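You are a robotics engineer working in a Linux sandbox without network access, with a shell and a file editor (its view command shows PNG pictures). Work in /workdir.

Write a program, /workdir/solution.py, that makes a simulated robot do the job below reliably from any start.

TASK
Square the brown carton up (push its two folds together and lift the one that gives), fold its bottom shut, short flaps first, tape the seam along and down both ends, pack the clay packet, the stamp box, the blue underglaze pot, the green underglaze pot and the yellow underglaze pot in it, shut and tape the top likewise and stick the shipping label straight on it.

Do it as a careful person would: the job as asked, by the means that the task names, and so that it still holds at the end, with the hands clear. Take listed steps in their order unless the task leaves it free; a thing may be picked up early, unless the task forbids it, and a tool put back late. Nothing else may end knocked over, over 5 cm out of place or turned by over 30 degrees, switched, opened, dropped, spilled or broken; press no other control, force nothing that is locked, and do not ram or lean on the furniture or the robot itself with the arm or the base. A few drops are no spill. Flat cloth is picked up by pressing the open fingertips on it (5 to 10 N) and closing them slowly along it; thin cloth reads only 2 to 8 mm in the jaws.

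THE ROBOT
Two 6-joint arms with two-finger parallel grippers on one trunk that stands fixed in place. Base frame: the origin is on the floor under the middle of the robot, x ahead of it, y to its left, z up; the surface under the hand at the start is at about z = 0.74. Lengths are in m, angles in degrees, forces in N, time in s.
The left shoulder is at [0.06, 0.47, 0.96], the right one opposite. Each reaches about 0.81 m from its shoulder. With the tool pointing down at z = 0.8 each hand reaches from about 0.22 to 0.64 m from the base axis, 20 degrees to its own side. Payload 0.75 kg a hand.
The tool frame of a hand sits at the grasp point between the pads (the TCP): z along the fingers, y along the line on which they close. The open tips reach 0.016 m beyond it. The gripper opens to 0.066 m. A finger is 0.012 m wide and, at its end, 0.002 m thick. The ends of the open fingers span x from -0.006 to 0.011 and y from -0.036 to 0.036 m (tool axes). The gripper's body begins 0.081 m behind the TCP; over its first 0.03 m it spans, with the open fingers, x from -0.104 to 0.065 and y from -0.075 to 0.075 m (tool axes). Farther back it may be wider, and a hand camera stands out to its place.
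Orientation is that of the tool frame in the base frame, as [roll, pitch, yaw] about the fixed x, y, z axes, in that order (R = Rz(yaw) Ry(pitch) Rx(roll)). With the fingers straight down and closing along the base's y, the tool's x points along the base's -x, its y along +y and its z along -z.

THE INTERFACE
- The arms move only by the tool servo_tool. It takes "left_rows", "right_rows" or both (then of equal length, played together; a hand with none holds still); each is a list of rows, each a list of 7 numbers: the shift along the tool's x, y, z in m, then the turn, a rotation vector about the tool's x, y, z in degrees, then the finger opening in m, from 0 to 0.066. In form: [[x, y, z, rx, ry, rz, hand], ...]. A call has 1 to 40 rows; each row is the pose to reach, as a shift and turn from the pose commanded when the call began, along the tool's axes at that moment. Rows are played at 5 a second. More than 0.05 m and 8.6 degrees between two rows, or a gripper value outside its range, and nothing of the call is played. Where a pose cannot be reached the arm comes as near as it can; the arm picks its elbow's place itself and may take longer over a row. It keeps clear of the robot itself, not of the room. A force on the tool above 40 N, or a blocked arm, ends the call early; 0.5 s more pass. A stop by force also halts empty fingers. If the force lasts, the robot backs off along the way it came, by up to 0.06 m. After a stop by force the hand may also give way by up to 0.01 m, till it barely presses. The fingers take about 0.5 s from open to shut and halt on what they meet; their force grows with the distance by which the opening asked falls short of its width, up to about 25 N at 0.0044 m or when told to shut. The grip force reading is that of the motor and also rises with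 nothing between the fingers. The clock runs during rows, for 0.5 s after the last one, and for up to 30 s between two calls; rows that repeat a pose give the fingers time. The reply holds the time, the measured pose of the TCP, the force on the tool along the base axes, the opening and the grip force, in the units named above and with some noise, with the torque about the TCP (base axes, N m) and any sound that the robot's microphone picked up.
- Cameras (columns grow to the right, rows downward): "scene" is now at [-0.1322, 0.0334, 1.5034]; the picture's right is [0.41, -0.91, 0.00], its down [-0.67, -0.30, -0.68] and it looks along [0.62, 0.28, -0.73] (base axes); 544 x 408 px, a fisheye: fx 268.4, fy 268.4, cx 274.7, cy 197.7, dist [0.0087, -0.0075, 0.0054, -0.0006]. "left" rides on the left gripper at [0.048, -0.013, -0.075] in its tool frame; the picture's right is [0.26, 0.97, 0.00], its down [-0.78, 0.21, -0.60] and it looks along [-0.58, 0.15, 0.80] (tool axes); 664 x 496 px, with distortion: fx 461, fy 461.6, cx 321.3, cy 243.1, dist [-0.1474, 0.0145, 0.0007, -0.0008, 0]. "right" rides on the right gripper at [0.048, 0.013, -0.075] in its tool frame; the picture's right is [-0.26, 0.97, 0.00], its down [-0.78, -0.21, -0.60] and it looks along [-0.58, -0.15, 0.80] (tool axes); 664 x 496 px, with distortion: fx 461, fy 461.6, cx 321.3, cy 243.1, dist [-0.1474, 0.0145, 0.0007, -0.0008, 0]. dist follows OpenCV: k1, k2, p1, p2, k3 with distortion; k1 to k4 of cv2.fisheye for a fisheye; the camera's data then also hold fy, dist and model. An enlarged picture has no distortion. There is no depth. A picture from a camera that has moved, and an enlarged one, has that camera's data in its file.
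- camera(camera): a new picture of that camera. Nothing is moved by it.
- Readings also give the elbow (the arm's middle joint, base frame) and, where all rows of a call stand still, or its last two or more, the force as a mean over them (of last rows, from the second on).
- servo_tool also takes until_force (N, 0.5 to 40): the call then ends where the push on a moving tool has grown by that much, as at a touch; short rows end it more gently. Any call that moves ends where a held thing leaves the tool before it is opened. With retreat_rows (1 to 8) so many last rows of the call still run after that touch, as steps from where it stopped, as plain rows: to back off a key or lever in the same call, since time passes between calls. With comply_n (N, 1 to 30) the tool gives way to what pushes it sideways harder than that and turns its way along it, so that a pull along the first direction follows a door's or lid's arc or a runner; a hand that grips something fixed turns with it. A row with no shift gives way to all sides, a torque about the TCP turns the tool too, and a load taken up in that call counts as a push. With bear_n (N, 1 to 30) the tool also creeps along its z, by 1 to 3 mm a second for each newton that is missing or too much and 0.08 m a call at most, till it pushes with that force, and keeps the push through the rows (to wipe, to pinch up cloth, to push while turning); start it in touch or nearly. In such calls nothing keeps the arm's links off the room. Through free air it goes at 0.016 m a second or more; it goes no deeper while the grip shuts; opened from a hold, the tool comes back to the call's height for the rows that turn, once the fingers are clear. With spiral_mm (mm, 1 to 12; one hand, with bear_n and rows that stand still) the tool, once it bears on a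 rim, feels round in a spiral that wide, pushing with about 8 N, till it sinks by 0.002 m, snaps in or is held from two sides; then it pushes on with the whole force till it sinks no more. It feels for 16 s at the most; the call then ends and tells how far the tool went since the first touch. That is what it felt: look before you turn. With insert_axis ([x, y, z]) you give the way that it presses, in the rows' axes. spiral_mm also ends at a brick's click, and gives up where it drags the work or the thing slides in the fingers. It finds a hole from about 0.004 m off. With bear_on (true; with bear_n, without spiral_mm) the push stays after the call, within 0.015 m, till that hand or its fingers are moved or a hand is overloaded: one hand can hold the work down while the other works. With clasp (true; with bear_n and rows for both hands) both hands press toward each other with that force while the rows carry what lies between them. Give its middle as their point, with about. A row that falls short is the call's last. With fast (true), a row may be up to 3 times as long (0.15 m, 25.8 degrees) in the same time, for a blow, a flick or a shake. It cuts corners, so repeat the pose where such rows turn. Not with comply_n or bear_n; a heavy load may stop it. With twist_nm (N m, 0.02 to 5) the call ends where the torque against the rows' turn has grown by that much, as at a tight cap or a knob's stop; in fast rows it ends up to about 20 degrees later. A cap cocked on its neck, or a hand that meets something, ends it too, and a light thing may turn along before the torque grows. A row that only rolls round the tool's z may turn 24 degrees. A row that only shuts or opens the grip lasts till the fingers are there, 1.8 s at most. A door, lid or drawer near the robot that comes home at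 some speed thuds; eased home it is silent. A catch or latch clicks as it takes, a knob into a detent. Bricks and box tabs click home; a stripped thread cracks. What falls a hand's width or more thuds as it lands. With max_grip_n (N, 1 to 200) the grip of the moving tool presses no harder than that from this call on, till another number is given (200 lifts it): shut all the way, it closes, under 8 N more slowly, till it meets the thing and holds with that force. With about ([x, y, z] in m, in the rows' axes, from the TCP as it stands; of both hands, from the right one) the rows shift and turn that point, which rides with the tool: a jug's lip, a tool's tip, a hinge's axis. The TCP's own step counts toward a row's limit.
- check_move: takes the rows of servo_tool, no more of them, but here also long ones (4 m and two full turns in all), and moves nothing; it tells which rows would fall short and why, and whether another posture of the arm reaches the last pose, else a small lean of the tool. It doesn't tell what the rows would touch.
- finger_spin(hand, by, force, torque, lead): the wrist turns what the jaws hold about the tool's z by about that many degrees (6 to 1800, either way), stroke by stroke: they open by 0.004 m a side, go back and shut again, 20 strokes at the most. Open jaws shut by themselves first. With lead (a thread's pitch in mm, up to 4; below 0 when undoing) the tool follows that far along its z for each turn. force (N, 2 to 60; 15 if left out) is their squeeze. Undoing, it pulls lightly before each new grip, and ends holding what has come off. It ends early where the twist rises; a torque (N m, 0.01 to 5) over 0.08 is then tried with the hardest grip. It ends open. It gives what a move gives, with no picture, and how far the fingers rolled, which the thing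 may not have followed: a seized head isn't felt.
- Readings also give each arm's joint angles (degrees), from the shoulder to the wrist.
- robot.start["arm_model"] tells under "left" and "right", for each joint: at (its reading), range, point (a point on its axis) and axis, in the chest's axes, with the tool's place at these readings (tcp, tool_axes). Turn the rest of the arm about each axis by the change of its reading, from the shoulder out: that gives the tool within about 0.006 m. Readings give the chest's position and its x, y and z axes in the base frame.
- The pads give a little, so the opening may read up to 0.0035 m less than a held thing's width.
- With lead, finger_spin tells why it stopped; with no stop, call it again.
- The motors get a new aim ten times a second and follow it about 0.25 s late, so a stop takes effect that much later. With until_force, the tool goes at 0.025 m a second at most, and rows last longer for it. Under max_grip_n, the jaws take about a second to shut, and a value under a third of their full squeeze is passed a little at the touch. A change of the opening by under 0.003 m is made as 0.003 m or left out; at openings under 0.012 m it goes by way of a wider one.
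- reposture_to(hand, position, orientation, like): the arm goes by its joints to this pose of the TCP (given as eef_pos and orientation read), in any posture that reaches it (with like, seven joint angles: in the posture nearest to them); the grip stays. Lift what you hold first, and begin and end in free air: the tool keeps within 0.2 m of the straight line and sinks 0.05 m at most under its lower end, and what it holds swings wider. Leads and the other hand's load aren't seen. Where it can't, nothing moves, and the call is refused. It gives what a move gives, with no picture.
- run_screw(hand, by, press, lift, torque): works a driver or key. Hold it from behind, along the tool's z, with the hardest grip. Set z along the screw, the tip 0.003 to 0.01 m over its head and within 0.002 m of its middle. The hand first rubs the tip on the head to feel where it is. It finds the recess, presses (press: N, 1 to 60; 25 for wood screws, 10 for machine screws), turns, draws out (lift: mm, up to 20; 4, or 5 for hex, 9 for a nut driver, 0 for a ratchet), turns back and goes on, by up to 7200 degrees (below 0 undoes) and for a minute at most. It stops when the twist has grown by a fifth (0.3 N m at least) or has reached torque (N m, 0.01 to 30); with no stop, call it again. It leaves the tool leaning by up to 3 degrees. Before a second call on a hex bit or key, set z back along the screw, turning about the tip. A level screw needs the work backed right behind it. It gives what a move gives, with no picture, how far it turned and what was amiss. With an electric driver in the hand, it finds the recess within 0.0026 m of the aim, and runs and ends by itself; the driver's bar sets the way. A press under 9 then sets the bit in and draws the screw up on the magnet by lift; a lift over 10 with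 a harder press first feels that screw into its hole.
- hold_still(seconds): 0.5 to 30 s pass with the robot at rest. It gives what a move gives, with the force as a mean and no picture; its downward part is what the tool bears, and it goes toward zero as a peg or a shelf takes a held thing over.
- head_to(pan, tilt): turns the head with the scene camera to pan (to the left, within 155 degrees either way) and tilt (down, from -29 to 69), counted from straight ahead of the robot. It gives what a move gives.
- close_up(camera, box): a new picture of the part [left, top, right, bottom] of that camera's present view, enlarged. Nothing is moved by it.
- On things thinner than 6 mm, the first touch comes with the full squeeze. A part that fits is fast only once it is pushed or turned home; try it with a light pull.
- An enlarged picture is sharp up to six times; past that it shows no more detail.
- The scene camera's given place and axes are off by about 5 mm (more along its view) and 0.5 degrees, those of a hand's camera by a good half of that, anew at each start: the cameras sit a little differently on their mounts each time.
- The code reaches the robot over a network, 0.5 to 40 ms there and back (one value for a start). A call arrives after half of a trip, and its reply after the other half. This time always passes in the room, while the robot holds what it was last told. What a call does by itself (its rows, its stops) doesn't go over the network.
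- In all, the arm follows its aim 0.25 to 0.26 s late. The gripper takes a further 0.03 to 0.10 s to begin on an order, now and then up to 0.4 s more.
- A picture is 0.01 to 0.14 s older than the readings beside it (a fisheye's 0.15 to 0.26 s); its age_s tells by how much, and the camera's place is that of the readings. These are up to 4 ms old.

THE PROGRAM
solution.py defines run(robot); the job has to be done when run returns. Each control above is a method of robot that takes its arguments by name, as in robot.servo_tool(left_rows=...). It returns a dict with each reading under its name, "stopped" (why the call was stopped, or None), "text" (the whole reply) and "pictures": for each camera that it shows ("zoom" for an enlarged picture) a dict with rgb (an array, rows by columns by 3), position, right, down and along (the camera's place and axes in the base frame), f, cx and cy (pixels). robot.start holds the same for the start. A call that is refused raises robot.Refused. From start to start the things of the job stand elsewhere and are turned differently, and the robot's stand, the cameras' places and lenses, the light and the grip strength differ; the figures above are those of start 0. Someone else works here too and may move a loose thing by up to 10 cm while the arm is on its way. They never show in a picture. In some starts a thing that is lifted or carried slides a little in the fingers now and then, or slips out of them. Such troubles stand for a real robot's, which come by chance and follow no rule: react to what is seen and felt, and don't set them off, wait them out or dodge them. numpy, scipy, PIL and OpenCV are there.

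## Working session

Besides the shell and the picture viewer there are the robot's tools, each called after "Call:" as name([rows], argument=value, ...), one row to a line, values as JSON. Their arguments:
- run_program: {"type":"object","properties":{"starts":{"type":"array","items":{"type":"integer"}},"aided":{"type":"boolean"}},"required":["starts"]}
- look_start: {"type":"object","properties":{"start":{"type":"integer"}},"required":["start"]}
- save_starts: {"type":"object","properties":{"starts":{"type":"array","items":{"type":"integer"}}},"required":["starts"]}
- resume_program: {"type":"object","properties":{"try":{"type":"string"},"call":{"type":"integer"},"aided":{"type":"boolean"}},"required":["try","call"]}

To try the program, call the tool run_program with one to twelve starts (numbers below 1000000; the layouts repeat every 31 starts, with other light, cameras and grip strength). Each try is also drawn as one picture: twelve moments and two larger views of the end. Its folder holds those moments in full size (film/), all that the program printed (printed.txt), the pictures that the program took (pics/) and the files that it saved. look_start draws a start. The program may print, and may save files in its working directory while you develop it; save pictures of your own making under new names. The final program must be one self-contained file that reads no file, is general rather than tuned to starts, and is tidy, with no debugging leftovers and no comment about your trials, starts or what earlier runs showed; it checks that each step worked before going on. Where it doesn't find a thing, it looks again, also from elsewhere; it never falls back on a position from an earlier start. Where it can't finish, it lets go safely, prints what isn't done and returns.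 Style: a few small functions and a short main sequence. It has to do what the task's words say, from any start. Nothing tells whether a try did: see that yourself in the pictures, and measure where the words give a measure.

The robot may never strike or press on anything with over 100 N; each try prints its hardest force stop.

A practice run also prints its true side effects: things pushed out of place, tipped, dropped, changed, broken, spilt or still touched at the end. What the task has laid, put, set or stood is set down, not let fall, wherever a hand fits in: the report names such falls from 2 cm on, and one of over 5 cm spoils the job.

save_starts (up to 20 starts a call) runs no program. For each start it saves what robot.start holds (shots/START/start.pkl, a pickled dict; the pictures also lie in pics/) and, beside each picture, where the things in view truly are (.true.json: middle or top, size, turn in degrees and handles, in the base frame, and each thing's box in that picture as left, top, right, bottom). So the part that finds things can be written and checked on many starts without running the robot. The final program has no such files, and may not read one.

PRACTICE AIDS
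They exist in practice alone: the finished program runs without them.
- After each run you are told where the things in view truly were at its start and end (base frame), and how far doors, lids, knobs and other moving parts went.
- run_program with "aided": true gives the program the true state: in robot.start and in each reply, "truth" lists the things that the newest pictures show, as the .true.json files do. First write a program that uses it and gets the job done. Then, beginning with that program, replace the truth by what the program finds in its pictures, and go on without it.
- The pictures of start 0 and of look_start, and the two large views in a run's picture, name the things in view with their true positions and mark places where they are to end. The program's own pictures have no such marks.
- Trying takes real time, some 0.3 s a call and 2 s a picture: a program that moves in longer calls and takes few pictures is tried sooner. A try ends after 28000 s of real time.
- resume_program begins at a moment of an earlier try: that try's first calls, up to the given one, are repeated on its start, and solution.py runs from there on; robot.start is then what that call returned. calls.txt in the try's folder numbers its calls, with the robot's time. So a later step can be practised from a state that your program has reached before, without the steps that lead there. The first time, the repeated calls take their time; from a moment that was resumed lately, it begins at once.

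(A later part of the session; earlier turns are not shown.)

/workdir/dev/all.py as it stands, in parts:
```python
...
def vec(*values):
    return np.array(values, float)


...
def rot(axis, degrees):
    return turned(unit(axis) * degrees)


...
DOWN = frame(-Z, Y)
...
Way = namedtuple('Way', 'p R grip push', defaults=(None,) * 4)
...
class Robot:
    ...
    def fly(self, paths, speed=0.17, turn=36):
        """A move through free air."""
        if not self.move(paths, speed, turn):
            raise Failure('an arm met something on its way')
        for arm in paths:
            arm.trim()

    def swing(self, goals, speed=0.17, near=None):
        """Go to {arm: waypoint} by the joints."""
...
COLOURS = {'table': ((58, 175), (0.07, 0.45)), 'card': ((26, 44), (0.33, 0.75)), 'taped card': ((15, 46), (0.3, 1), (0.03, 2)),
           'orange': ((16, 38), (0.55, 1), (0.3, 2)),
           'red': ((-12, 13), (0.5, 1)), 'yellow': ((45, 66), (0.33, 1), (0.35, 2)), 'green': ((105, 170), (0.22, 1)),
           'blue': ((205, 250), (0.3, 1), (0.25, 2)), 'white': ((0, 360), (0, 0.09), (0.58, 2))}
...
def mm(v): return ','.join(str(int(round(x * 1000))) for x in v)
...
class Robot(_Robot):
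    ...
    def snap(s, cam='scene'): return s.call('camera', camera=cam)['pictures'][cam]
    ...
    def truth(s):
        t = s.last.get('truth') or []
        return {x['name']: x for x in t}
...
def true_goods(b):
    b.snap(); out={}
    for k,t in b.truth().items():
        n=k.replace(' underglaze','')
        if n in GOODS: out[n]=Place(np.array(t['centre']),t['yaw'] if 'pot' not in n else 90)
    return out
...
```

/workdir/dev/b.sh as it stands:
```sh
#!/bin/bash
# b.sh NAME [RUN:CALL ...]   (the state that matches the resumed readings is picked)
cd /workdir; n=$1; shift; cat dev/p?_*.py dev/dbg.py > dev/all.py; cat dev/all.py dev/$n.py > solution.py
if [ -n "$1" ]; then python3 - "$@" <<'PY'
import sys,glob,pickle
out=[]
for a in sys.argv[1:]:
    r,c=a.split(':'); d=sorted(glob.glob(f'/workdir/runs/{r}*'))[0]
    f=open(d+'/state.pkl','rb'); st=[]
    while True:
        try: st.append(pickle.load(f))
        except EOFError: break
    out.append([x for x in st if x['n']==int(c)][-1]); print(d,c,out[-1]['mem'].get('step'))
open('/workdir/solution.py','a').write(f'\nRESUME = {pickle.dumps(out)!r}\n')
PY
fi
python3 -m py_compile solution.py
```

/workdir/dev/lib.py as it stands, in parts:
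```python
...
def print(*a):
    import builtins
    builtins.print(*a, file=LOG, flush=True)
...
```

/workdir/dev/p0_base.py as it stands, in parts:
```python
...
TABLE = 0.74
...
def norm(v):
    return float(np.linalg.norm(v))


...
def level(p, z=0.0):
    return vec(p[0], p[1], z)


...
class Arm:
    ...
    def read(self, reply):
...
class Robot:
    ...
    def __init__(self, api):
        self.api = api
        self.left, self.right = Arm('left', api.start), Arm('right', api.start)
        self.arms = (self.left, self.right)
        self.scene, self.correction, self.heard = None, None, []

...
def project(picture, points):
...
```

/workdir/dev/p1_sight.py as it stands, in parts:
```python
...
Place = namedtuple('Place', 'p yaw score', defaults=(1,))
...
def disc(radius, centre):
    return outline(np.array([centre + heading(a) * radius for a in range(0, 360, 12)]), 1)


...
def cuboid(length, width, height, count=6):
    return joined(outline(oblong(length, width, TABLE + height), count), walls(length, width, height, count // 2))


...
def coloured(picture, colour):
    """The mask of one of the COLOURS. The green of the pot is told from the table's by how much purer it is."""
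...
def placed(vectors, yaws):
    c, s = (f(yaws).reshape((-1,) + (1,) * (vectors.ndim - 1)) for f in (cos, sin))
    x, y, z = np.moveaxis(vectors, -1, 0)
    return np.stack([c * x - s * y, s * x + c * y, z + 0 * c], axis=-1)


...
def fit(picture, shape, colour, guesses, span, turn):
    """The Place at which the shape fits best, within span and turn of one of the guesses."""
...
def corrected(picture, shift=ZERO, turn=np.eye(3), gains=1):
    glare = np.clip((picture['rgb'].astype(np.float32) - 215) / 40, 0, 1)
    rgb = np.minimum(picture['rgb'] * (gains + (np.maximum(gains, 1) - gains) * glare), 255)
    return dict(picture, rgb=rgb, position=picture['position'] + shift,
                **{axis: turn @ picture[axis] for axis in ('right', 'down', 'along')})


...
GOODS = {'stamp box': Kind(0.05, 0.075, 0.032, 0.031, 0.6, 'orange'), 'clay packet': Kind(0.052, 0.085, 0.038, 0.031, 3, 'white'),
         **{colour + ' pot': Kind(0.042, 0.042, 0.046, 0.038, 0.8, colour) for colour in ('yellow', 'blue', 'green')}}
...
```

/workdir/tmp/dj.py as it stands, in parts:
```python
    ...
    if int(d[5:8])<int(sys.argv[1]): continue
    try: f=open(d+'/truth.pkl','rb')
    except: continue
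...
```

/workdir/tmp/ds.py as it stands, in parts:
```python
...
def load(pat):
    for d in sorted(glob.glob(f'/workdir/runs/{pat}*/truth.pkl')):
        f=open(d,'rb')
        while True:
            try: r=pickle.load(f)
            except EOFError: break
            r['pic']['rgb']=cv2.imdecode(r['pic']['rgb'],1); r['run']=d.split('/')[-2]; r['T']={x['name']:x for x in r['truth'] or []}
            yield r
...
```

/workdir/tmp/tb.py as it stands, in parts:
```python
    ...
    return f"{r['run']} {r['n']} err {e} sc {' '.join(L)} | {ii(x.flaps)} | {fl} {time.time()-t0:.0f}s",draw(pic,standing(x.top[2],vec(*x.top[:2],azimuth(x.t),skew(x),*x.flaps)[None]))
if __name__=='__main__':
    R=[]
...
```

View /workdir/tmp/m.png

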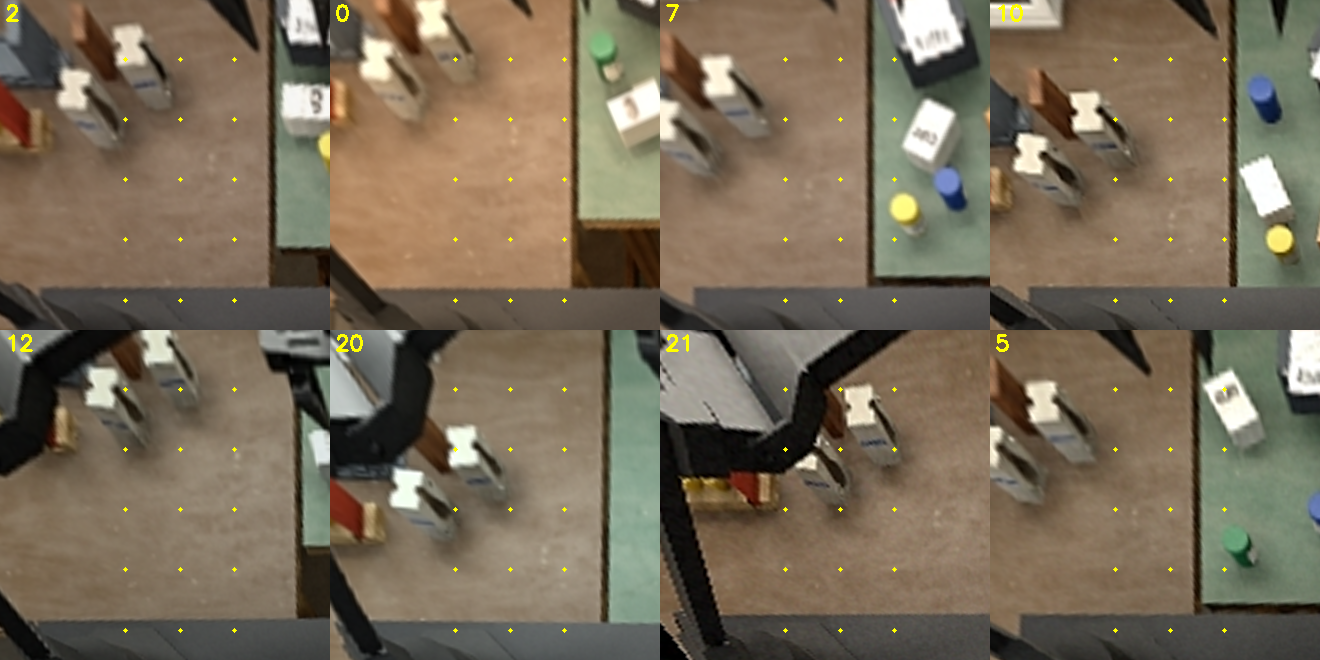

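```bash
cd /workdir; sed -n 1,240p dev/p1_sight.py; python3 dev/m.py 106_start2 3 440 25-75 left
```

```text
# ---------------------------------------------------------------- fitting shapes to pictures

# Points on a thing's edges, the edges' directions, the two faces that meet there, and points on its faces.
Shape = namedtuple('Shape', 'points tangents faces body')
# Where a thing stands, how it is turned, and how well its shape fits there (0 to 1).
Place = namedtuple('Place', 'p yaw score', defaults=(1,))


def line(a, b, count, face=Z, other=None):
    points = a + (b - a) * (np.arange(count)[:, None] + 0.5) / count
    return Shape(points, np.tile(unit(b - a), (count, 1)), np.tile([face, face if other is None else other], (count, 1, 1)), np.zeros((0, 3)))


def joined(*shapes):
    return Shape(*map(np.concatenate, zip(*shapes)))


def outline(corners, count):
    """A level polygon, seen from above."""
    shape = joined(*(line(a, b, count) for a, b in zip(corners, np.roll(corners, -1, axis=0))))
    middle = np.mean(corners, axis=0)
    return shape._replace(body=np.concatenate([middle + (shape.points[::2] - middle) * k for k in (0.5, 0.85)]))


def oblong(length, width, z, centre=ZERO):
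    return np.array([centre + (length * i / 2, width * j / 2, z) for i, j in ((1, 1), (-1, 1), (-1, -1), (1, -1))])


def disc(radius, centre):
    return outline(np.array([centre + heading(a) * radius for a in range(0, 360, 12)]), 1)


def walls(length, width, height, count):
    """The feet and the upright edges of a box on the table."""
    feet, out = oblong(length, width, TABLE), (Y, -X, -Y, X)
    shape = joined(*(line(feet[i], feet[(i + 1) % 4], count, out[i]) for i in range(4)),
                   *(line(feet[i], feet[i] + Z * height, count, out[i], out[i - 1]) for i in range(4)))
    return shape._replace(body=shape.points[:4 * count] * (0.8, 0.8, 1) + Z * height * 0.4)


def cuboid(length, width, height, count=6):
    return joined(outline(oblong(length, width, TABLE + height), count), walls(length, width, height, count // 2))


def hue_mask(picture, hues, saturations, values=(0.15, 2)):
    h, s, v = cv2.split(cv2.cvtColor(smooth(picture), cv2.COLOR_RGB2HSV))
    return (abs(wrap(h - np.mean(hues))) <= np.ptp(hues) / 2) & (s >= saturations[0]) & (s <= saturations[1]) & (v > values[0]) & (v < values[1])


def smooth(picture):
    return cv2.GaussianBlur(picture['rgb'].astype(np.float32) / 255, (0, 0), 0.8)


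def coloured(picture, colour):
    """The mask of one of the COLOURS. The green of the pot is told from the table's by how much purer it is."""
    mask = hue_mask(picture, *COLOURS[colour])
    if colour == 'green':
        purity = np.log(smooth(picture)[..., 1] + 0.05) - np.log(smooth(picture)[..., 0] + 0.05)
        table = coloured(picture, 'table')
        mask &= purity > 0.13 + (np.median(purity[table]) if table.mean() > 0.18 else 0.1)
    return mask


COLOURS = {'table': ((58, 175), (0.07, 0.45)), 'card': ((26, 44), (0.33, 0.75)), 'taped card': ((15, 46), (0.3, 1), (0.03, 2)),
           'orange': ((16, 38), (0.55, 1), (0.3, 2)),
           'red': ((-12, 13), (0.5, 1)), 'yellow': ((45, 66), (0.33, 1), (0.35, 2)), 'green': ((105, 170), (0.22, 1)),
           'blue': ((205, 250), (0.3, 1), (0.25, 2)), 'white': ((0, 360), (0, 0.09), (0.58, 2))}


def sampled(picture, image, points):
    """The image's values at these points of space; zero outside it."""
    pixels = project(picture, points).astype(np.float32).reshape(-1, points.shape[-2], 2)
    parts = [cv2.remap(image, part, None, cv2.INTER_LINEAR) for part in np.array_split(pixels, len(pixels) // 30000 + 1)]
    return np.concatenate(parts).reshape(points.shape[:-1] + image.shape[2:])


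def placed(vectors, yaws):
    c, s = (f(yaws).reshape((-1,) + (1,) * (vectors.ndim - 1)) for f in (cos, sin))
    x, y, z = np.moveaxis(vectors, -1, 0)
    return np.stack([c * x - s * y, s * x + c * y, z + 0 * c], axis=-1)


def contrast(picture, image, points, tangents, gap):
    """How much the two sides of each edge differ (0 to 1); what is hidden or out of view counts as undecided."""
    across = np.cross(tangents, points - picture['position'])
    across *= gap / np.linalg.norm(across, axis=-1, keepdims=True)
    a, b = (sampled(picture, image, points + side) for side in (across, -across))
    step = np.linalg.norm(a - b, axis=-1)
    return np.where(np.minimum(a[..., 0], b[..., 0]) <= 0, 0.35, step / (step + 12))


def features(picture, colour, hide_robot=True):
    """Lightness (below zero on the robot), two axes of colour and the mask of the colour looked for."""
    mask = cv2.GaussianBlur(coloured(picture, colour).astype(np.float32), (0, 0), 0.8)
    lab = cv2.cvtColor(smooth(picture), cv2.COLOR_RGB2Lab)
    robot = ((lab[..., 0] < 36) & (np.linalg.norm(lab[..., 1:], axis=-1) < 4.5) & hide_robot & (colour != 'white')).astype(np.uint8)
    robot = cv2.morphologyEx(robot, cv2.MORPH_OPEN, np.ones((4, 4)))
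    if picture['position'][2] > 1.4:
        cv2.fillPoly(robot, [project(picture, outline(PLATE * (0.5, 1, 1) + X * PLATE[0, 0] / 2, 12).points).astype(np.int32)], 1)
    lab[cv2.dilate(robot, np.ones((5, 5))) > 0, 0] = -1000
    return np.dstack([lab * np.float32([0.6, 1, 1]), mask * 15])


def rate(picture, image, shape, poses, gap):
    shift = (poses * (1, 1, 0))[:, None]
    points, tangents, faces, body = (placed(part, poses[:, 2]) for part in shape)
    seen = np.einsum('knfi,kni->knf', faces, picture['position'] - points - shift).max(axis=-1) > 0
    edges = np.sum(contrast(picture, image, points + shift, tangents, gap) * seen, axis=1) / seen.sum(axis=1)
    return 0.75 * edges + 0.25 * sampled(picture, image, body + shift)[..., 3].mean(axis=1) / 15


def fit(picture, shape, colour, guesses, span, turn):
    """The Place at which the shape fits best, within span and turn of one of the guesses."""
    image, radius = features(picture, colour), np.linalg.norm(shape.points[:, :2], axis=1).max()
    gap = np.clip(radius / 12, 0.003, 0.008)
    step = vec(gap, gap, np.degrees(gap / radius) * (turn > 0)) * 1.3

    def around(poses, counts):
        grid = np.stack(np.meshgrid(*(np.arange(-n, n + 1) for n in counts)), axis=-1).reshape(-1, 3)
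        return (poses[:, None] + grid * step).reshape(-1, 3)

    poses = around(np.array([(*g.p[:2], g.yaw) for g in guesses]), np.round(vec(span, span, turn) / np.maximum(step, 1e-9)))
    pixel = norm(guesses[0].p - picture['position']) / picture['f']
    for keep in (30, 12, 5, 2, 1):
        scores = np.concatenate([rate(picture, image, shape, part, max(gap, 1.2 * pixel)) for part in np.array_split(poses, len(poses) // 1500 + 1)])
        best = poses[np.argsort(-scores)[:keep]]
        step, gap = step / 2, max(gap / 2, 0.001)
        poses = np.unique(around(best, (1, 1, int(turn > 0))).round(6), axis=0)
    return Place(level(best[0], TABLE), best[0, 2], scores.max())


def blobs(picture, colour, z, least, most=1):
    """Places on the level z of the patches of that colour and size (m2), the largest first."""
    _, _, stats, middles = cv2.connectedComponentsWithStats(coloured(picture, colour).astype(np.uint8))
    points = on_level(picture, middles, z)
    areas = stats[:, cv2.CC_STAT_AREA] * np.sum((points - picture['position']) ** 2, axis=1) / picture['f'] ** 2
    return [Place(points[i], 0) for i in np.argsort(-areas) if i and least < areas[i] < most]


# ---------------------------------------------------------------- the head's camera

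# The robot's own base plate, on which the camera's place and colour cast are checked.
PLATE = oblong(0.4184, 1.2008, 0.8364, vec(-0.03, 0, 0))


def calibration(picture):
    """The shift, the turn and the colour gains that make the plate in the picture look as it is."""
    points, tangents, _, _ = joined(*(line(PLATE[i], PLATE[(i + 1) % 4], n) for i, n in enumerate((25, 40, 25, 60))))
    image = cv2.cvtColor(smooth(picture), cv2.COLOR_RGB2Lab)
    out, offsets, arms = np.cross(tangents, Z), np.linspace(-0.025, 0.025, 101), points - picture['position']
    profiles = np.mean([sampled(picture, image, (points + tangents * along)[:, None] + out[:, None] * offsets[:, None])
                        for along in np.linspace(-0.012, 0.012, 9)], axis=0)
    profiles = cv2.GaussianBlur(profiles, (9, 1), 2)
    steps = np.linalg.norm(profiles[:, 4:] - profiles[:, :-4], axis=-1)
    peaks = (steps[:, 1:-1] > 1.3) & (steps[:, 1:-1] >= steps[:, 2:]) & (steps[:, 1:-1] >= steps[:, :-2])
    misses = offsets[3:-3][peaks.argmax(axis=1)]
    normals = np.cross(tangents, arms)
    normals /= np.sum(normals * out, axis=1, keepdims=True)
    rows = np.hstack([normals * 0.005, np.cross(arms, normals) * np.radians(0.5)])
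    good = (profiles[..., 0].min(axis=1) > 0) & peaks.any(axis=1)
    error = least_squares(lambda e: np.r_[(rows @ e + misses)[good] / 0.001, e * 0.7], np.zeros(6), loss='cauchy').x
    grey = np.median(sampled(picture, smooth(picture), outline(oblong(0.14, 0.5, 0.833, X * 0.1), 12).body[None])[0], axis=0)
    return error[:3] * 0.005, turned(error[3:] * 0.5), np.float32(grey.mean() / grey)


def corrected(picture, shift=ZERO, turn=np.eye(3), gains=1):
    glare = np.clip((picture['rgb'].astype(np.float32) - 215) / 40, 0, 1)
    rgb = np.minimum(picture['rgb'] * (gains + (np.maximum(gains, 1) - gains) * glare), 255)
    return dict(picture, rgb=rgb, position=picture['position'] + shift,
                **{axis: turn @ picture[axis] for axis in ('right', 'down', 'along')})


# ---------------------------------------------------------------- finding the things

LENGTH, WIDTH, HEIGHT, FLAP, BOARD = 0.22, 0.15, 0.104, 0.075, 0.0035
BOTTOM_UP, TOP_UP = TABLE + 0.187, TABLE + 0.111

# The lying carton: the middle of its lowest wall, the way from its left fold to its right one, and how far it is open.
Tube = namedtuple('Tube', 'p yaw angle')
# The upright carton: the middle of its upper rim, and the ways of its long walls (to the left) and of its short walls (ahead).
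# The flaps' angles count inward from upright: the far one, the right one, the near one and the left one.
Box = namedtuple('Box', 'top t s flaps', defaults=(None,))


def box_at(top, degrees, skew=0):
    return Box(top, heading(degrees), heading(degrees - 90 + skew))


FLAT = outline(oblong(0.376, 0.259, TABLE + 0.009), 14)
LABEL_LEVEL = TABLE + 0.075
LABEL = outline(oblong(0.114, 0.076, LABEL_LEVEL), 10)
# The gun's axes: x from where its handle is gripped to its nose, z up as it lies on its side.
HANDLE, HUB, ROLLER = vec(-0.047, 0, 0), vec(0.077, 0.026, 0), vec(0.183, -0.033, 0)
GUN = joined(disc(0.054, Z * 0.793)._replace(body=np.zeros((0, 3))), disc(0.0375, Z * 0.796), outline(oblong(0.13, 0.021, 0.784, HANDLE - HUB), 10))
HELD_GUN = joined(*(disc(radius, centre + Z * z)._replace(body=np.zeros((0, 3))) for radius, centre, z in ((0.054, HUB, 0.024), (0.012, ROLLER, 0.025))),
                  disc(0.0375, HUB + Z * 0.027), line(ROLLER + vec(0.012, 0, -0.024), ROLLER + vec(0.012, 0, 0.024), 12))

# The width is what the jaws take, at the height grasp.
Kind = namedtuple('Kind', 'width length height grasp weight colour')
GOODS = {'stamp box': Kind(0.05, 0.075, 0.032, 0.031, 0.6, 'orange'), 'clay packet': Kind(0.052, 0.085, 0.038, 0.031, 3, 'white'),
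         **{colour + ' pot': Kind(0.042, 0.042, 0.046, 0.038, 0.8, colour) for colour in ('yellow', 'blue', 'green')}}


def from_above(picture, colour, xs, ys):
    """The mask of a colour on a grid of the table's level."""
    return sampled(picture, coloured(picture, colour).astype(np.float32), np.stack(np.broadcast_arrays(xs[:, None], ys, TABLE), axis=-1)) > 0.5


def find_table(picture):
    """The near edge and the left edge of the work table."""
    xs, ys = np.arange(0.2, 0.7, 0.004), np.arange(-0.5, 0.6, 0.004)
    green = from_above(picture, 'table', xs, ys)
    near = xs[np.argmax(green[:, ys < 0.22].mean(axis=1) > 0.2)]
    return near, ys[green[(xs > near) & (xs < near + 0.3)].mean(axis=0) > 0.3].max(initial=0)


def best_fit(picture, shape, colour, guesses, span, turn, least=0.45):
    place = fit(picture, shape, colour, guesses[:5], span, turn) if guesses else None
    return place if place and place.score > least else None


def find_flat(picture, near, left):
    xs, ys = np.arange(near, near + 0.42, 0.005), np.arange(-0.65, left, 0.005)
    i, j = np.nonzero(from_above(picture, 'card', xs, ys))
    guesses = [Place(vec(np.median(xs[i]), np.median(ys[j]), TABLE), -70)] if len(i) > 1000 else []
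    return best_fit(picture, FLAT, 'card', guesses, 0.06, 90)


def find_label(picture):
    guesses = [g for g in blobs(picture, 'white', LABEL_LEVEL, 0.002, 0.012) if 0.4 < g.p[0] < 0.8 and -0.15 < g.p[1] < 0.4]
    return best_fit(picture, LABEL, 'white', guesses, 0.03, 50, 0.55)


def paper(picture):
    """The picture with the label all white, print and all, and the rest dark."""
    pale = hue_mask(picture, (0, 360), (0, 0.2), (0.5, 2)) & ~hue_mask(picture, (80, 175), (0.09, 1))
    mask = (pale | coloured(picture, 'red')).astype(np.uint8)
    size = int(0.012 * picture['f'])
/workdir/runs/106_start21 3
```

View /workdir/tmp/m.png

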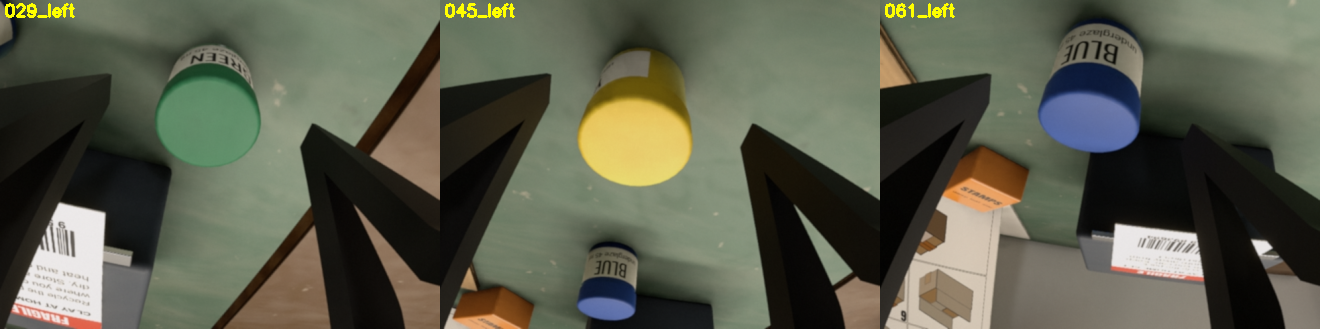

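```bash
cd /workdir; cat dev/m.py | head -5; cat > tmp/hc.py <<'E'
import sys,pickle,glob,os
exec(open('dev/p0_base.py').read()+open('dev/p1_sight.py').read())
log=lambda *a:0
def data():
    if os.path.exists('tmp/hc.pkl') and not os.environ.get('NEW'): return pickle.load(open('tmp/hc.pkl','rb'))
    D=[]
    for d in sorted(glob.glob('runs/*')):
        if int(d[5:8])<68 or not os.path.exists(d+'/truth.pkl'): continue
        f=open(d+'/truth.pkl','rb')
        while 1:
            try: r=pickle.load(f)
            except Exception: break
            if r['cam'] not in('left','right') or not r['truth'] or not r['correction']: continue
            tcp=r['arms'][r['cam']=='right'][0]
            c=[(norm(np.array(t['centre'])-tcp),t) for t in r['truth'] if t['name'].replace(' underglaze','') in GOODS]
            if c and min(c,key=lambda x:x[0])[0]<.085: D.append((d[5:],r,min(c,key=lambda x:x[0])[1]))
    pickle.dump(D,open('tmp/hc.pkl','wb')); return D
def pic(r):
    p=dict(r['pic'],rgb=cv2.imdecode(r['pic']['rgb'],1)); return corrected(p,gains=r['correction'][2])
if __name__=='__main__':
  ims=[]
  for d,r,t in data():
    n=t['name'].replace(' underglaze','')
    if sys.argv[1] not in n: continue
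    p=pic(r); g=Place(level(t['centre'],TABLE),t['yaw']+90*('pot' not in n)); k=GOODS[n]
    s=fit(p,cuboid(k.width,k.length,k.height),k.colour,[g],.02,10) if 'pot' not in n else fit(p,disc(k.width/2,Z*(TABLE+k.height)),k.colour,[g],.02,0)
    print(f"{d}:{r['n']} {s.score:.2f} {((s.p-g.p)[:2]*1000).round()} {s.yaw-g.yaw:.0f};",end=' ')
    if s.score<float(sys.argv[2]):
        im=p['rgb'].astype(np.uint8)[...,::-1].copy(); im[coloured(p,k.colour)]=im[coloured(p,k.colour)]*(1,.7,1)
        for u in project(p,placed(cuboid(k.width,k.length,k.height).points,np.array([s.yaw]))[0]+level(s.p)): cv2.circle(im,tuple(u.astype(int).tolist()),3,(0,0,255),-1)
        cv2.putText(im,d,(5,30),0,1,(0,255,255),2); ims.append(cv2.resize(im,(332,248)))
  ims=ims[-8:]; ims+=[ims[0]*0]*(-len(ims)%4); cv2.imwrite('tmp/m.png',np.vstack([np.hstack(ims[i:i+4]) for i in range(0,len(ims),4)]))
E
python3 tmp/hc.py clay .47
```

```text
#!/usr/bin/env python3
# montage: m.py RUN [cols] [size] [filter...]  -> tmp/m.png
import sys,glob,cv2,numpy as np,os
run=sys.argv[1]
cv2.imwrite('/workdir/tmp/m.png',np.zeros((8,8,3),np.uint8))
068_start11:23 0.45 [-17. -18.] -1; 068_start17:23 0.38 [-16.  22.] 7; 068_start18:11 0.46 [-3. 18.] 1; 068_start20:22 0.32 [-24. -20.] -3; 068_start21:11 0.44 [24.  2.] -3; 069_start10:22 0.43 [ 8. 23.] -1; 069_start12:23 0.36 [-19.  21.] -7; 069_start3:35 0.44 [20.  1.] 2; 069_start3:43 0.42 [ 2. 20.] -3; 069_start7:57 0.43 [-22. -13.] 1; 071_start10:22 0.42 [ 8. 23.] -1; 071_start12:23 0.35 [-18.  19.] -4; 071_start21:11 0.43 [24.  1.] -4; 071_start3:35 0.45 [-10.  18.] -1; 071_start7:46 0.43 [-21. -14.] 2; 076_start10:22 0.43 [ 8. 23.] -1; 076_start21:11 0.43 [23.  2.] -3; 076_start3:35 0.45 [-11.  18.] -2; 076_start7:46 0.43 [-21. -13.] 2; 077_start12:23 0.29 [-15. -13.]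 -3; 077_start21:11 0.43 [23.  2.] -2; 077_start5:35 0.39 [-23.  -0.] -3; 077_start7:46 0.43 [-22. -13.] 1; 078_start12:23 0.29 [-15. -13.] -4; 078_start16:35 0.36 [ 20. -14.] 1; 078_start5:35 0.38 [ 8. 15.] 0; 078_start7:46 0.43 [-22. -13.] 1; 099_start2:35 0.31 [-16.  18.] 3; 099_start20:22 0.31 [-24. -20.] -3; 099_start5:35 0.39 [-21.  -3.] -13; 099_start7:46 0.43 [-21. -13.] 2; 099_start7:265 0.40 [ 20. -20.] -0; 100_start2:35 0.32 [-16.  18.] 3; 100_start20:22 0.32 [-24. -19.] -3; 100_start20:299 0.36 [15. 14.] -2; 100_start22:23 0.43 [-19.  11.] 3; 100_start22:271 0.41 [-12. -17.] 4; 100_start5:35 0.38 [ -5. -25.] 7; 100_start5:281 0.44 [-18. -14.] -1; 100_start7:46 0.44 [-22. -13.] 1; 105_start0:23 0.41 [-10. -24.] -4; 105_start0:298 0.42 [16. 16.] -2; 105_start12:23 0.32 [-19.  21.] -7; 105_start2:35 0.32 [-17.  18.] 2; 105_start21:11 0.44 [23.  2.] -2; 105_start7:46 0.43 [-22. -13.] 2; 105_start7:278 0.42 [19. 13.] 3; 106_start0:23 0.40 [ -9. -24.] -4; 106_start0:306 0.43 [-19. -17.] -4; 106_start0:320 0.42 [17. 15.] -2; 106_start12:31 0.33 [-19.  20.] -6; 106_start2:40 0.31 [-17.  19.] 2; 106_start2:48 0.29 [-17.  18.] 4; 106_start2:56 0.30 [-16.  18.] 3; 106_start2:64 0.31 [-17.  19.] 2; 106_start21:11 0.43 [24.  2.] -2; 106_start21:328 0.41 [14. 13.] -3; 106_start7:46 0.43 [-22. -13.] 1; 
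```

View /workdir/tmp/m.png

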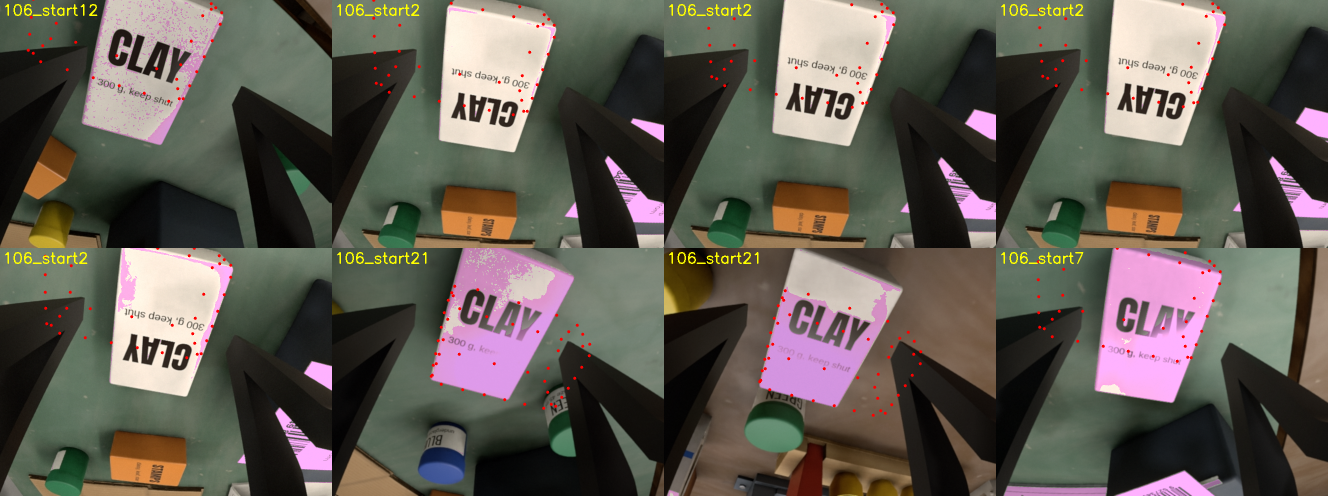

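```bash
cd /workdir; sed -i "s/t\['yaw'\]+90\*('pot' not in n)/t['yaw']+90*(t['size'][0]>t['size'][1])/" tmp/hc.py; python3 - <<'E'
import sys; sys.argv=['x']
exec(open('tmp/hc.py').read().split("if __name__")[0])
D=data(); print(len(D), [t['size'] for d,r,t in D if 'clay' in t['name']][:1])
def ev(name,colour=None):
    S=[];E=[]
    for d,r,t in D[::2] if name=='pot' else D:
        n=t['name'].replace(' underglaze','')
        if name not in n: continue
        p=pic(r); k=GOODS[n]; best=None
        for add in ((0,90) if name!='pot' else (0,)):
            g=Place(level(t['centre'],TABLE),t['yaw']+add)
            s=fit(p,cuboid(k.width,k.length,k.height),colour or k.colour,[g],.02,10) if 'pot' not in n else fit(p,disc(k.width/2,Z*(TABLE+k.height)),k.colour,[g],.02,0)
            if not best or s.score>best[0].score: best=(s,g,add)
        s,g,add=best; S.append(s.score); E.append(norm(s.p-g.p)*1000)
    print(name,colour,len(S),'score',np.percentile(S,[0,5,25,50]).round(2),'err',np.percentile(E,[50,90,100]).round(),add)
COLOURS['pale']=((0,360),(0,.22),(.6,2))
ev('clay'); ev('clay','pale'); ev('stamp'); ev('pot')
E
```

```text
302 [[0.052, 0.085, 0.038]]
clay None 58 score [0.37 0.4  0.48 0.62] err [5. 7. 7.] 0
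clay pale 58 score [0.51 0.58 0.61 0.65] err [5. 6. 7.] 0
stamp None 65 score [0.43 0.5  0.54 0.6 ] err [ 4. 11. 21.] 0
pot None 88 score [0.54 0.69 0.72 0.78] err [ 4. 10. 16.] 0
```

```bash
cd /workdir; cat > dev/e24.py <<'E'
def main(b):
    L,R=b.arms
    def show():
        b.snap('left'); t=b.truth().get('clay packet'); log(t and (mm((np.array(t['centre'])-L.p)@L.R),t['yaw'],t.get('tilt')),L)
    show()
    W=Way(vec(.414,.54,.88),rot(Z,-90)@DOWN)
    b.swing({L:W}); show()
    b.fly({L:Way(vec(.414,.54,.791))},.1); show()
E
dev/b.sh e24 105_start2:39; python3 - <<'E'
import pickle,numpy as np
f=open('/workdir/runs/105_start2/state.pkl','rb')
while 1:
    s=pickle.load(f)
    if s['n']>45: break
    L=s['left']
    if s['n']>34: print(s['n'],(L['p']*1000).round(),L['R'][:,0].round(2),L['force'],L['width'])
E
```

```text
/workdir/runs/105_start2 39 clear
35 [501. 233. 810.] [0.07 1.   0.  ] [ 1.2 -1.4  1.5] 0.0655
36 [502. 229. 810.] [-0.01  1.    0.01] [-6.1  3.   0.8] 0.0655
37 [502. 226. 774.] [-0.01  1.   -0.  ] [-2.2  2.4  5.2] 0.065
38 [501. 226. 770.] [-0.02  1.   -0.  ] [-4.   1.2  2.5] 0.052
39 [500. 226. 876.] [-0.01  1.    0.  ] [ 0.2 -0.2 -5.6] 0.052
40 [413. 538. 878.] [-1.   -0.01 -0.  ] [ 5.7  0.8 -4.3] 0.052
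41 [415. 540. 793.] [-1.   -0.01 -0.01] [ 1.6  1.4 -0.3] 0.0517
42 [414. 539. 789.] [-1. -0. -0.] [ 0.4 -0.3 -1.8] 0.052
43 [415. 539. 788.] [-1.   -0.01 -0.  ] [ 0.7 -0.3  1.3] 0.052
44 [417. 539. 787.] [-1.   -0.   -0.01] [-0.1 -0.7 -1.4] 0.052
45 [416. 539. 788.] [-1.   -0.01 -0.01] [ 1.  -0.2 -2.4] 0.06
```

Call:
resume_program(try="105_start2", call=39, aided=true)

```text
start 2: the program ran to its end; ended at 65 s after 5 calls; force stops 0; side effects: set clay is still touched; gm mid1 is still touched; picture: runs/108_start2/film.png
truly, at the start (base frame, m): brown carton middle [0.48, -0.156, 0.742], turned -82.0 degrees; clay packet middle [0.501, 0.221, 0.759], turned 177.0 degrees; brown carton inside top [0.431, -0.163, 0.818], turned -82.0 degrees; stamp box middle [0.509, 0.056, 0.756], turned -89.0 degrees; blue underglaze pot middle [0.349, 0.126, 0.763], turned -142.0 degrees; green underglaze pot middle [0.418, 0.014, 0.763], turned -58.0 degrees; yellow underglaze pot middle [0.426, 0.182, 0.763], turned 85.0 degrees; shipping label middle [0.616, 0.2, 0.815], turned -93.0 degrees; brown carton left bottom flap middle [0.387, -0.134, 0.748], turned to 0.0 degrees (shut 90.0, open 0.0); brown carton front bottom flap middle [0.388, -0.169, 0.742], turned to 0.0 degrees (shut 90.0, open 0.0); brown carton back bottom flap middle [0.408, -0.317, 0.751], turned to 0.0 degrees (shut 90.0, open 0.0); brown carton left wall middle [0.476, -0.121, 0.748], turned to 2.0 degrees (shut 90.0, open 0.0); brown carton back wall middle [0.501, -0.304, 0.751], turned to 178.0 degrees (shut 90.0, open 0.0); brown carton left top flap middle [0.565, -0.109, 0.748], turned to 0.0 degrees (shut 90.0, open 0.0); brown carton front top flap middle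 [0.573, -0.143, 0.742], turned to 0.0 degrees (shut 90.0, open 0.0); brown carton back top flap middle [0.594, -0.292, 0.751], turned to 0.0 degrees (shut 90.0, open 0.0)
truly, at the end (base frame, m): clay packet middle [0.413, 0.533, 0.779], turned 177.0 degrees; brown carton inside top [0.431, -0.163, 0.818], turned -82.0 degrees; stamp box middle [0.509, 0.056, 0.756], turned -89.0 degrees; blue underglaze pot middle [0.278, 0.54, 0.763], turned -141.0 degrees; green underglaze pot middle [0.418, 0.014, 0.763], turned -58.0 degrees; yellow underglaze pot middle [0.337, 0.54, 0.763], turned 86.0 degrees; shipping label middle [0.616, 0.2, 0.815], turned -93.0 degrees; middle mould piece middle [0.49, 0.562, 0.779], turned -94.0 degrees; middle mould piece middle [0.55, 0.478, 0.779], turned -85.0 degrees; red wedge middle [0.475, 0.686, 0.797], turned -90.0 degrees; pressure block middle [0.595, 0.565, 0.775], turned -86.0 degrees; slip funnel middle [0.475, 0.737, 0.769], turned -90.0 degrees; slip funnel middle [0.475, 0.783, 0.769], turned -90.0 degrees; funnel stand middle [0.475, 0.782, 0.751], turned -90.0 degrees; slip funnel middle [0.475, 0.829, 0.769], turned -90.0 degrees; slip funnel middle [0.475, 0.875, 0.769], turned -90.0 degrees
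truly, parts that move: brown carton left bottom flap turns from 90 (shut) to 0 (open) degrees: 0 at the start, 0 to 0 on the way, 0 at the end; brown carton front bottom flap turns from 90 (shut) to 0 (open) degrees: 0 at the start, 0 to 0 on the way, 0 at the end; brown carton back bottom flap turns from 90 (shut) to 0 (open) degrees: 0 at the start, 0 to 0 on the way, 0 at the end; brown carton left wall turns from 90 (shut) to 0 (open) degrees: 2 at the start, 2 to 2 on the way, 2 at the end; brown carton back wall turns from 90 (shut) to 0 (open) degrees: 178 at the start, 178 to 178 on the way, 178 at the end; brown carton left top flap turns from 90 (shut) to 0 (open) degrees: 0 at the start, 0 to 0 on the way, 0 at the end; brown carton front top flap turns from 90 (shut) to 0 (open) degrees: 0 at the start, 0 to 0 on the way, 0 at the end; brown carton back top flap turns from 90 (shut) to 0 (open) degrees: 0 at the start, 0 to 0 on the way, 0 at the end
```

```bash
cd /workdir; cat runs/108*/log.txt | cut -c1-200; python3 dev/m.py 108 3 440 left
```

```text
('-5,-1,12', 176.0, 1) L p500,226,876 e-2,-2,-4 r0,0,0 f0,0,-6 w52 q29,35,74,0,71,-60 |
41 L p413,539,880 e-1,-1,0 r-1,0,0 f5,2,-4 w52 q-12,10,114,1,56,-102 |
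('-9,0,13', 176.0, 2) L p413,539,880 e-1,-1,0 r-1,0,0 f5,2,-4 w52 q-12,10,114,1,56,-102 |
43 L p413,541,792 e-1,1,1 r0,0,0 f-4,0,4 w52 q-12,21,118,0,41,-102 |
('-8,0,13', 177.0, 1) L p413,541,792 e-1,1,1 r0,0,0 f-4,0,4 w52 q-12,21,118,0,41,-102 |
/workdir/runs/108_start2 3
```

View /workdir/tmp/m.png

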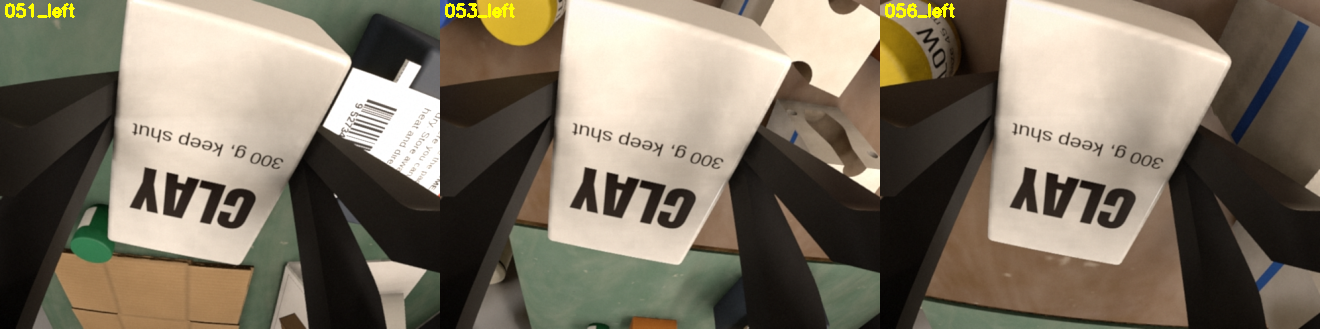

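```bash
cd /workdir; python3 - <<'E'
import json,glob,pickle,numpy as np
exec(open('dev/p0_base.py').read()+open('dev/p1_sight.py').read())
for run in ('106_start2','106_start21','106_start0','100_start20'):
    f=open(f'runs/{run}/state.pkl','rb')
    for i in range(20): s=pickle.load(f)
    near,left=s['bench']['near'],s['bench']['left']
    T={}; f=open(f'runs/{run}/truth.pkl','rb')
    while 1:
        try: r=pickle.load(f)
        except Exception: break
        for t in r['truth'] or []:
            if 'centre' in t and t['centre'][1]>left+.05 and not any(w in t['name'] for w in('carton','pot','clay','stamp','label')): T[t['name'],round(t['centre'][1],2)]=t
    print(run,round(near,3),round(left,3),[(k[0][:9],round(t['centre'][0]-near,3),round(t['centre'][1]-left,3),t['size'],t['yaw']) for k,t in T.items() if t['centre'][0]-near<.29 and t['centre'][1]-left<.47])
E
cat dev/k.sh; sed -n 1,60p dev/mock.py | cut -c1-220
```

```text
106_start2 0.292 0.288 [('middle mo', np.float64(0.193), np.float64(0.275), [0.045, 0.056, 0.078], -98.0), ('middle mo', np.float64(0.258), np.float64(0.19), [0.045, 0.056, 0.078], -85.0), ('red wedge', np.float64(0.183), np.float64(0.398), [0.029, 0.044, 0.104], -90.0), ('slip funn', np.float64(0.183), np.float64(0.449), [0.035, 0.035, 0.04], -90.0)]
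106_start21 0.244 0.188 [('red wedge', np.float64(0.181), np.float64(0.398), [0.029, 0.044, 0.104], -90.0), ('middle mo', np.float64(0.197), np.float64(0.274), [0.045, 0.056, 0.078], -94.0), ('middle mo', np.float64(0.256), np.float64(0.191), [0.045, 0.056, 0.078], -85.0), ('slip funn', np.float64(0.181), np.float64(0.449), [0.035, 0.035, 0.04], -90.0)]
106_start0 0.344 0.34 [('middle mo', np.float64(0.191), np.float64(0.274), [0.045, 0.056, 0.078], -98.0), ('middle mo', np.float64(0.256), np.float64(0.189), [0.045, 0.056, 0.078], -85.0), ('red wedge', np.float64(0.181), np.float64(0.396), [0.029, 0.044, 0.104], -90.0)]
100_start20 0.224 0.288 [('middle mo', np.float64(0.163), np.float64(0.277), [0.045, 0.056, 0.078], -99.0), ('middle mo', np.float64(0.226), np.float64(0.19), [0.045, 0.056, 0.078], -85.0), ('red wedge', np.float64(0.151), np.float64(0.398), [0.029, 0.044, 0.104], -90.0), ('pressure ', np.float64(0.271), np.float64(0.277), [0.02, 0.056, 0.07], -86.0), ('slip funn', np.float64(0.151), np.float64(0.449), [0.035, 0.035, 0.04], -90.0)]
#!/bin/bash
cd /workdir; python3 dev/mock.py $1 2>&1 | sed 's/! wrist right min q5 1[0-9] step [23][0-9] \[[^]]*\]//g; s/  */ /g' | cut -c1-${W:-260} | awk '{ if (NF>2) print; else ok=ok" "$1":"$2 } END {print "ok" ok}'
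# kinematic dry run of solution.py with layouts as perception: mock.py STARTS [q]
import sys,os,pickle,runpy,numpy as np,importlib.util,time
from scipy.spatial.transform import Rotation as Ro
os.chdir('/workdir/tmp'); spec=importlib.util.spec_from_file_location('sol','/workdir/solution.py'); S=importlib.util.module_from_spec(spec); spec.loader.exec_module(S); g=S.__dict__
Ls=pickle.load(open('layouts.pkl','rb'))
class Api:
    def __init__(s,n):
        s.start=pickle.load(open(f'/workdir/shots/{n}/start.pkl','rb')); s.t=0
        s.k={k:g['Arm'](k,s.start) for k in('left','right')}
        s.c={k:(a.p,a.R) for k,a in s.k.items()}; s.w={k:.066 for k in s.k}
        if g.get('RESUME'):
            st=pickle.loads(g['RESUME'])
            for k in s.k: s.c[k]=st[k]['command']; s.k[k].q=st[k]['q']
    def reply(s):
        r=dict(stopped=None,text='',pictures={})
        for k,(p,R) in s.c.items():
            q=s.k[k].solve(p,R,s.k[k].q); s.k[k].q=s.k[k].q if q is None else q
            r.update({k+'_eef_pos':p,k+'_orientation':Ro.from_matrix(R).as_euler('xyz',degrees=True),k+'_contact_force':np.zeros(3),k+'_width':s.w[k],k+'_joint angles':np.insert(s.k[k].q,2,0)})
        return r
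    def servo_tool(s,**kw):
        for k in s.k:
            rows=kw.get(k+'_rows')
            if rows:
                assert len(rows)<=40,len(rows); a=np.array([[0]*7]+rows,float); assert a[1:,6].min()>=0 and a[:,6].max()<=.066
                assert np.linalg.norm(np.diff(a[:,:3],axis=0),axis=1).max()<=.05
                Q=Ro.from_rotvec(a[:,3:6],degrees=True); m=np.degrees((Q[:-1].inv()*Q[1:]).magnitude()).max(); assert m<=8.6,m
                p,R=s.c[k]; lo=999; fast=0
                for row,Qi in zip(a[1:],Q[1:]):
                    q=s.k[k].solve(p+R@row[:3],R@Qi.as_matrix(),s.k[k].q)
                    if q is not None: fast=max(fast,abs(q-s.k[k].q).max()); s.k[k].q=q; lo=min(lo,abs(q[4]))
                if fast>25: g['log']('   ! wrist',k,'min q5',round(lo),'step',round(fast),where())
                s.c[k]=(p+R@a[-1,:3],R@Q[-1].as_matrix()); s.w[k]=a[-1,6]; n=len(rows)
        s.t+=n/5+.5
        return s.reply()
    def __getattr__(s,n): return lambda **kw:s.reply()
def where():
    import traceback; return [(f.name,f.lineno) for f in traceback.extract_stack() if 'solution' in f.filename and f.name not in('run','main','play','move','call','fly','swing','<genexpr>')]
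def patch(l):
    P=lambda v:S.Place(*v)
    def init(s,bot):
        s.bot=bot; bot.rest(*bot.arms); s.near,s.left=l['table']; s.label=P(l['label']); s.flat=P(l['flat']); s.goods={k:P(v) for k,v in l['goods'].items()}; s.gun=P(l['gun'] or (S.vec(.564,-.617,.769),-2))
    S.Bench.__init__=init; S.Bench.see_good=lambda s,n,*a:s.goods[n]; S.Bench.see_flat=lambda s:s.flat; S.Bench.see_gun=lambda s:s.gun
    S.Robot.zoom=S.Robot.picture=S.Robot.look=S.Robot.snap=lambda *a:None
    S.fit_good=lambda pic,name,gs,*a:gs[0]; S.holds=lambda *a:True; S.Arm.trim=lambda s:None; S.Arm.compensate0=getattr(S.Arm,'compensate0',S.Arm.compensate)
    def comp(s,way): s.compensate0(way); return way.p,way.R
    S.Arm.compensate=comp
    if os.path.exists('/workdir/dev/mockx.py'): exec(open('/workdir/dev/mockx.py').read(),dict(S=S,l=l,np=np))
for n in (range(31) if sys.argv[1]=='all' else eval(sys.argv[1]+',')):
    patch(Ls[n]); S.LOG=None; api=Api(n); g['run'](api); S.LOG and S.LOG.close()
    t=open('log.txt').read().split('\n'); pat=tuple(os.environ.get('G','').split('|')) if os.environ.get('G') else ()
    print(n,f'{api.t:.0f}s',*[l for l in t if l.startswith(('   !','FAIL')+pat) or (len(sys.argv)>2 and l[:1].isdigit())],sep='\n' if len(sys.argv)>2 else ' ')
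```

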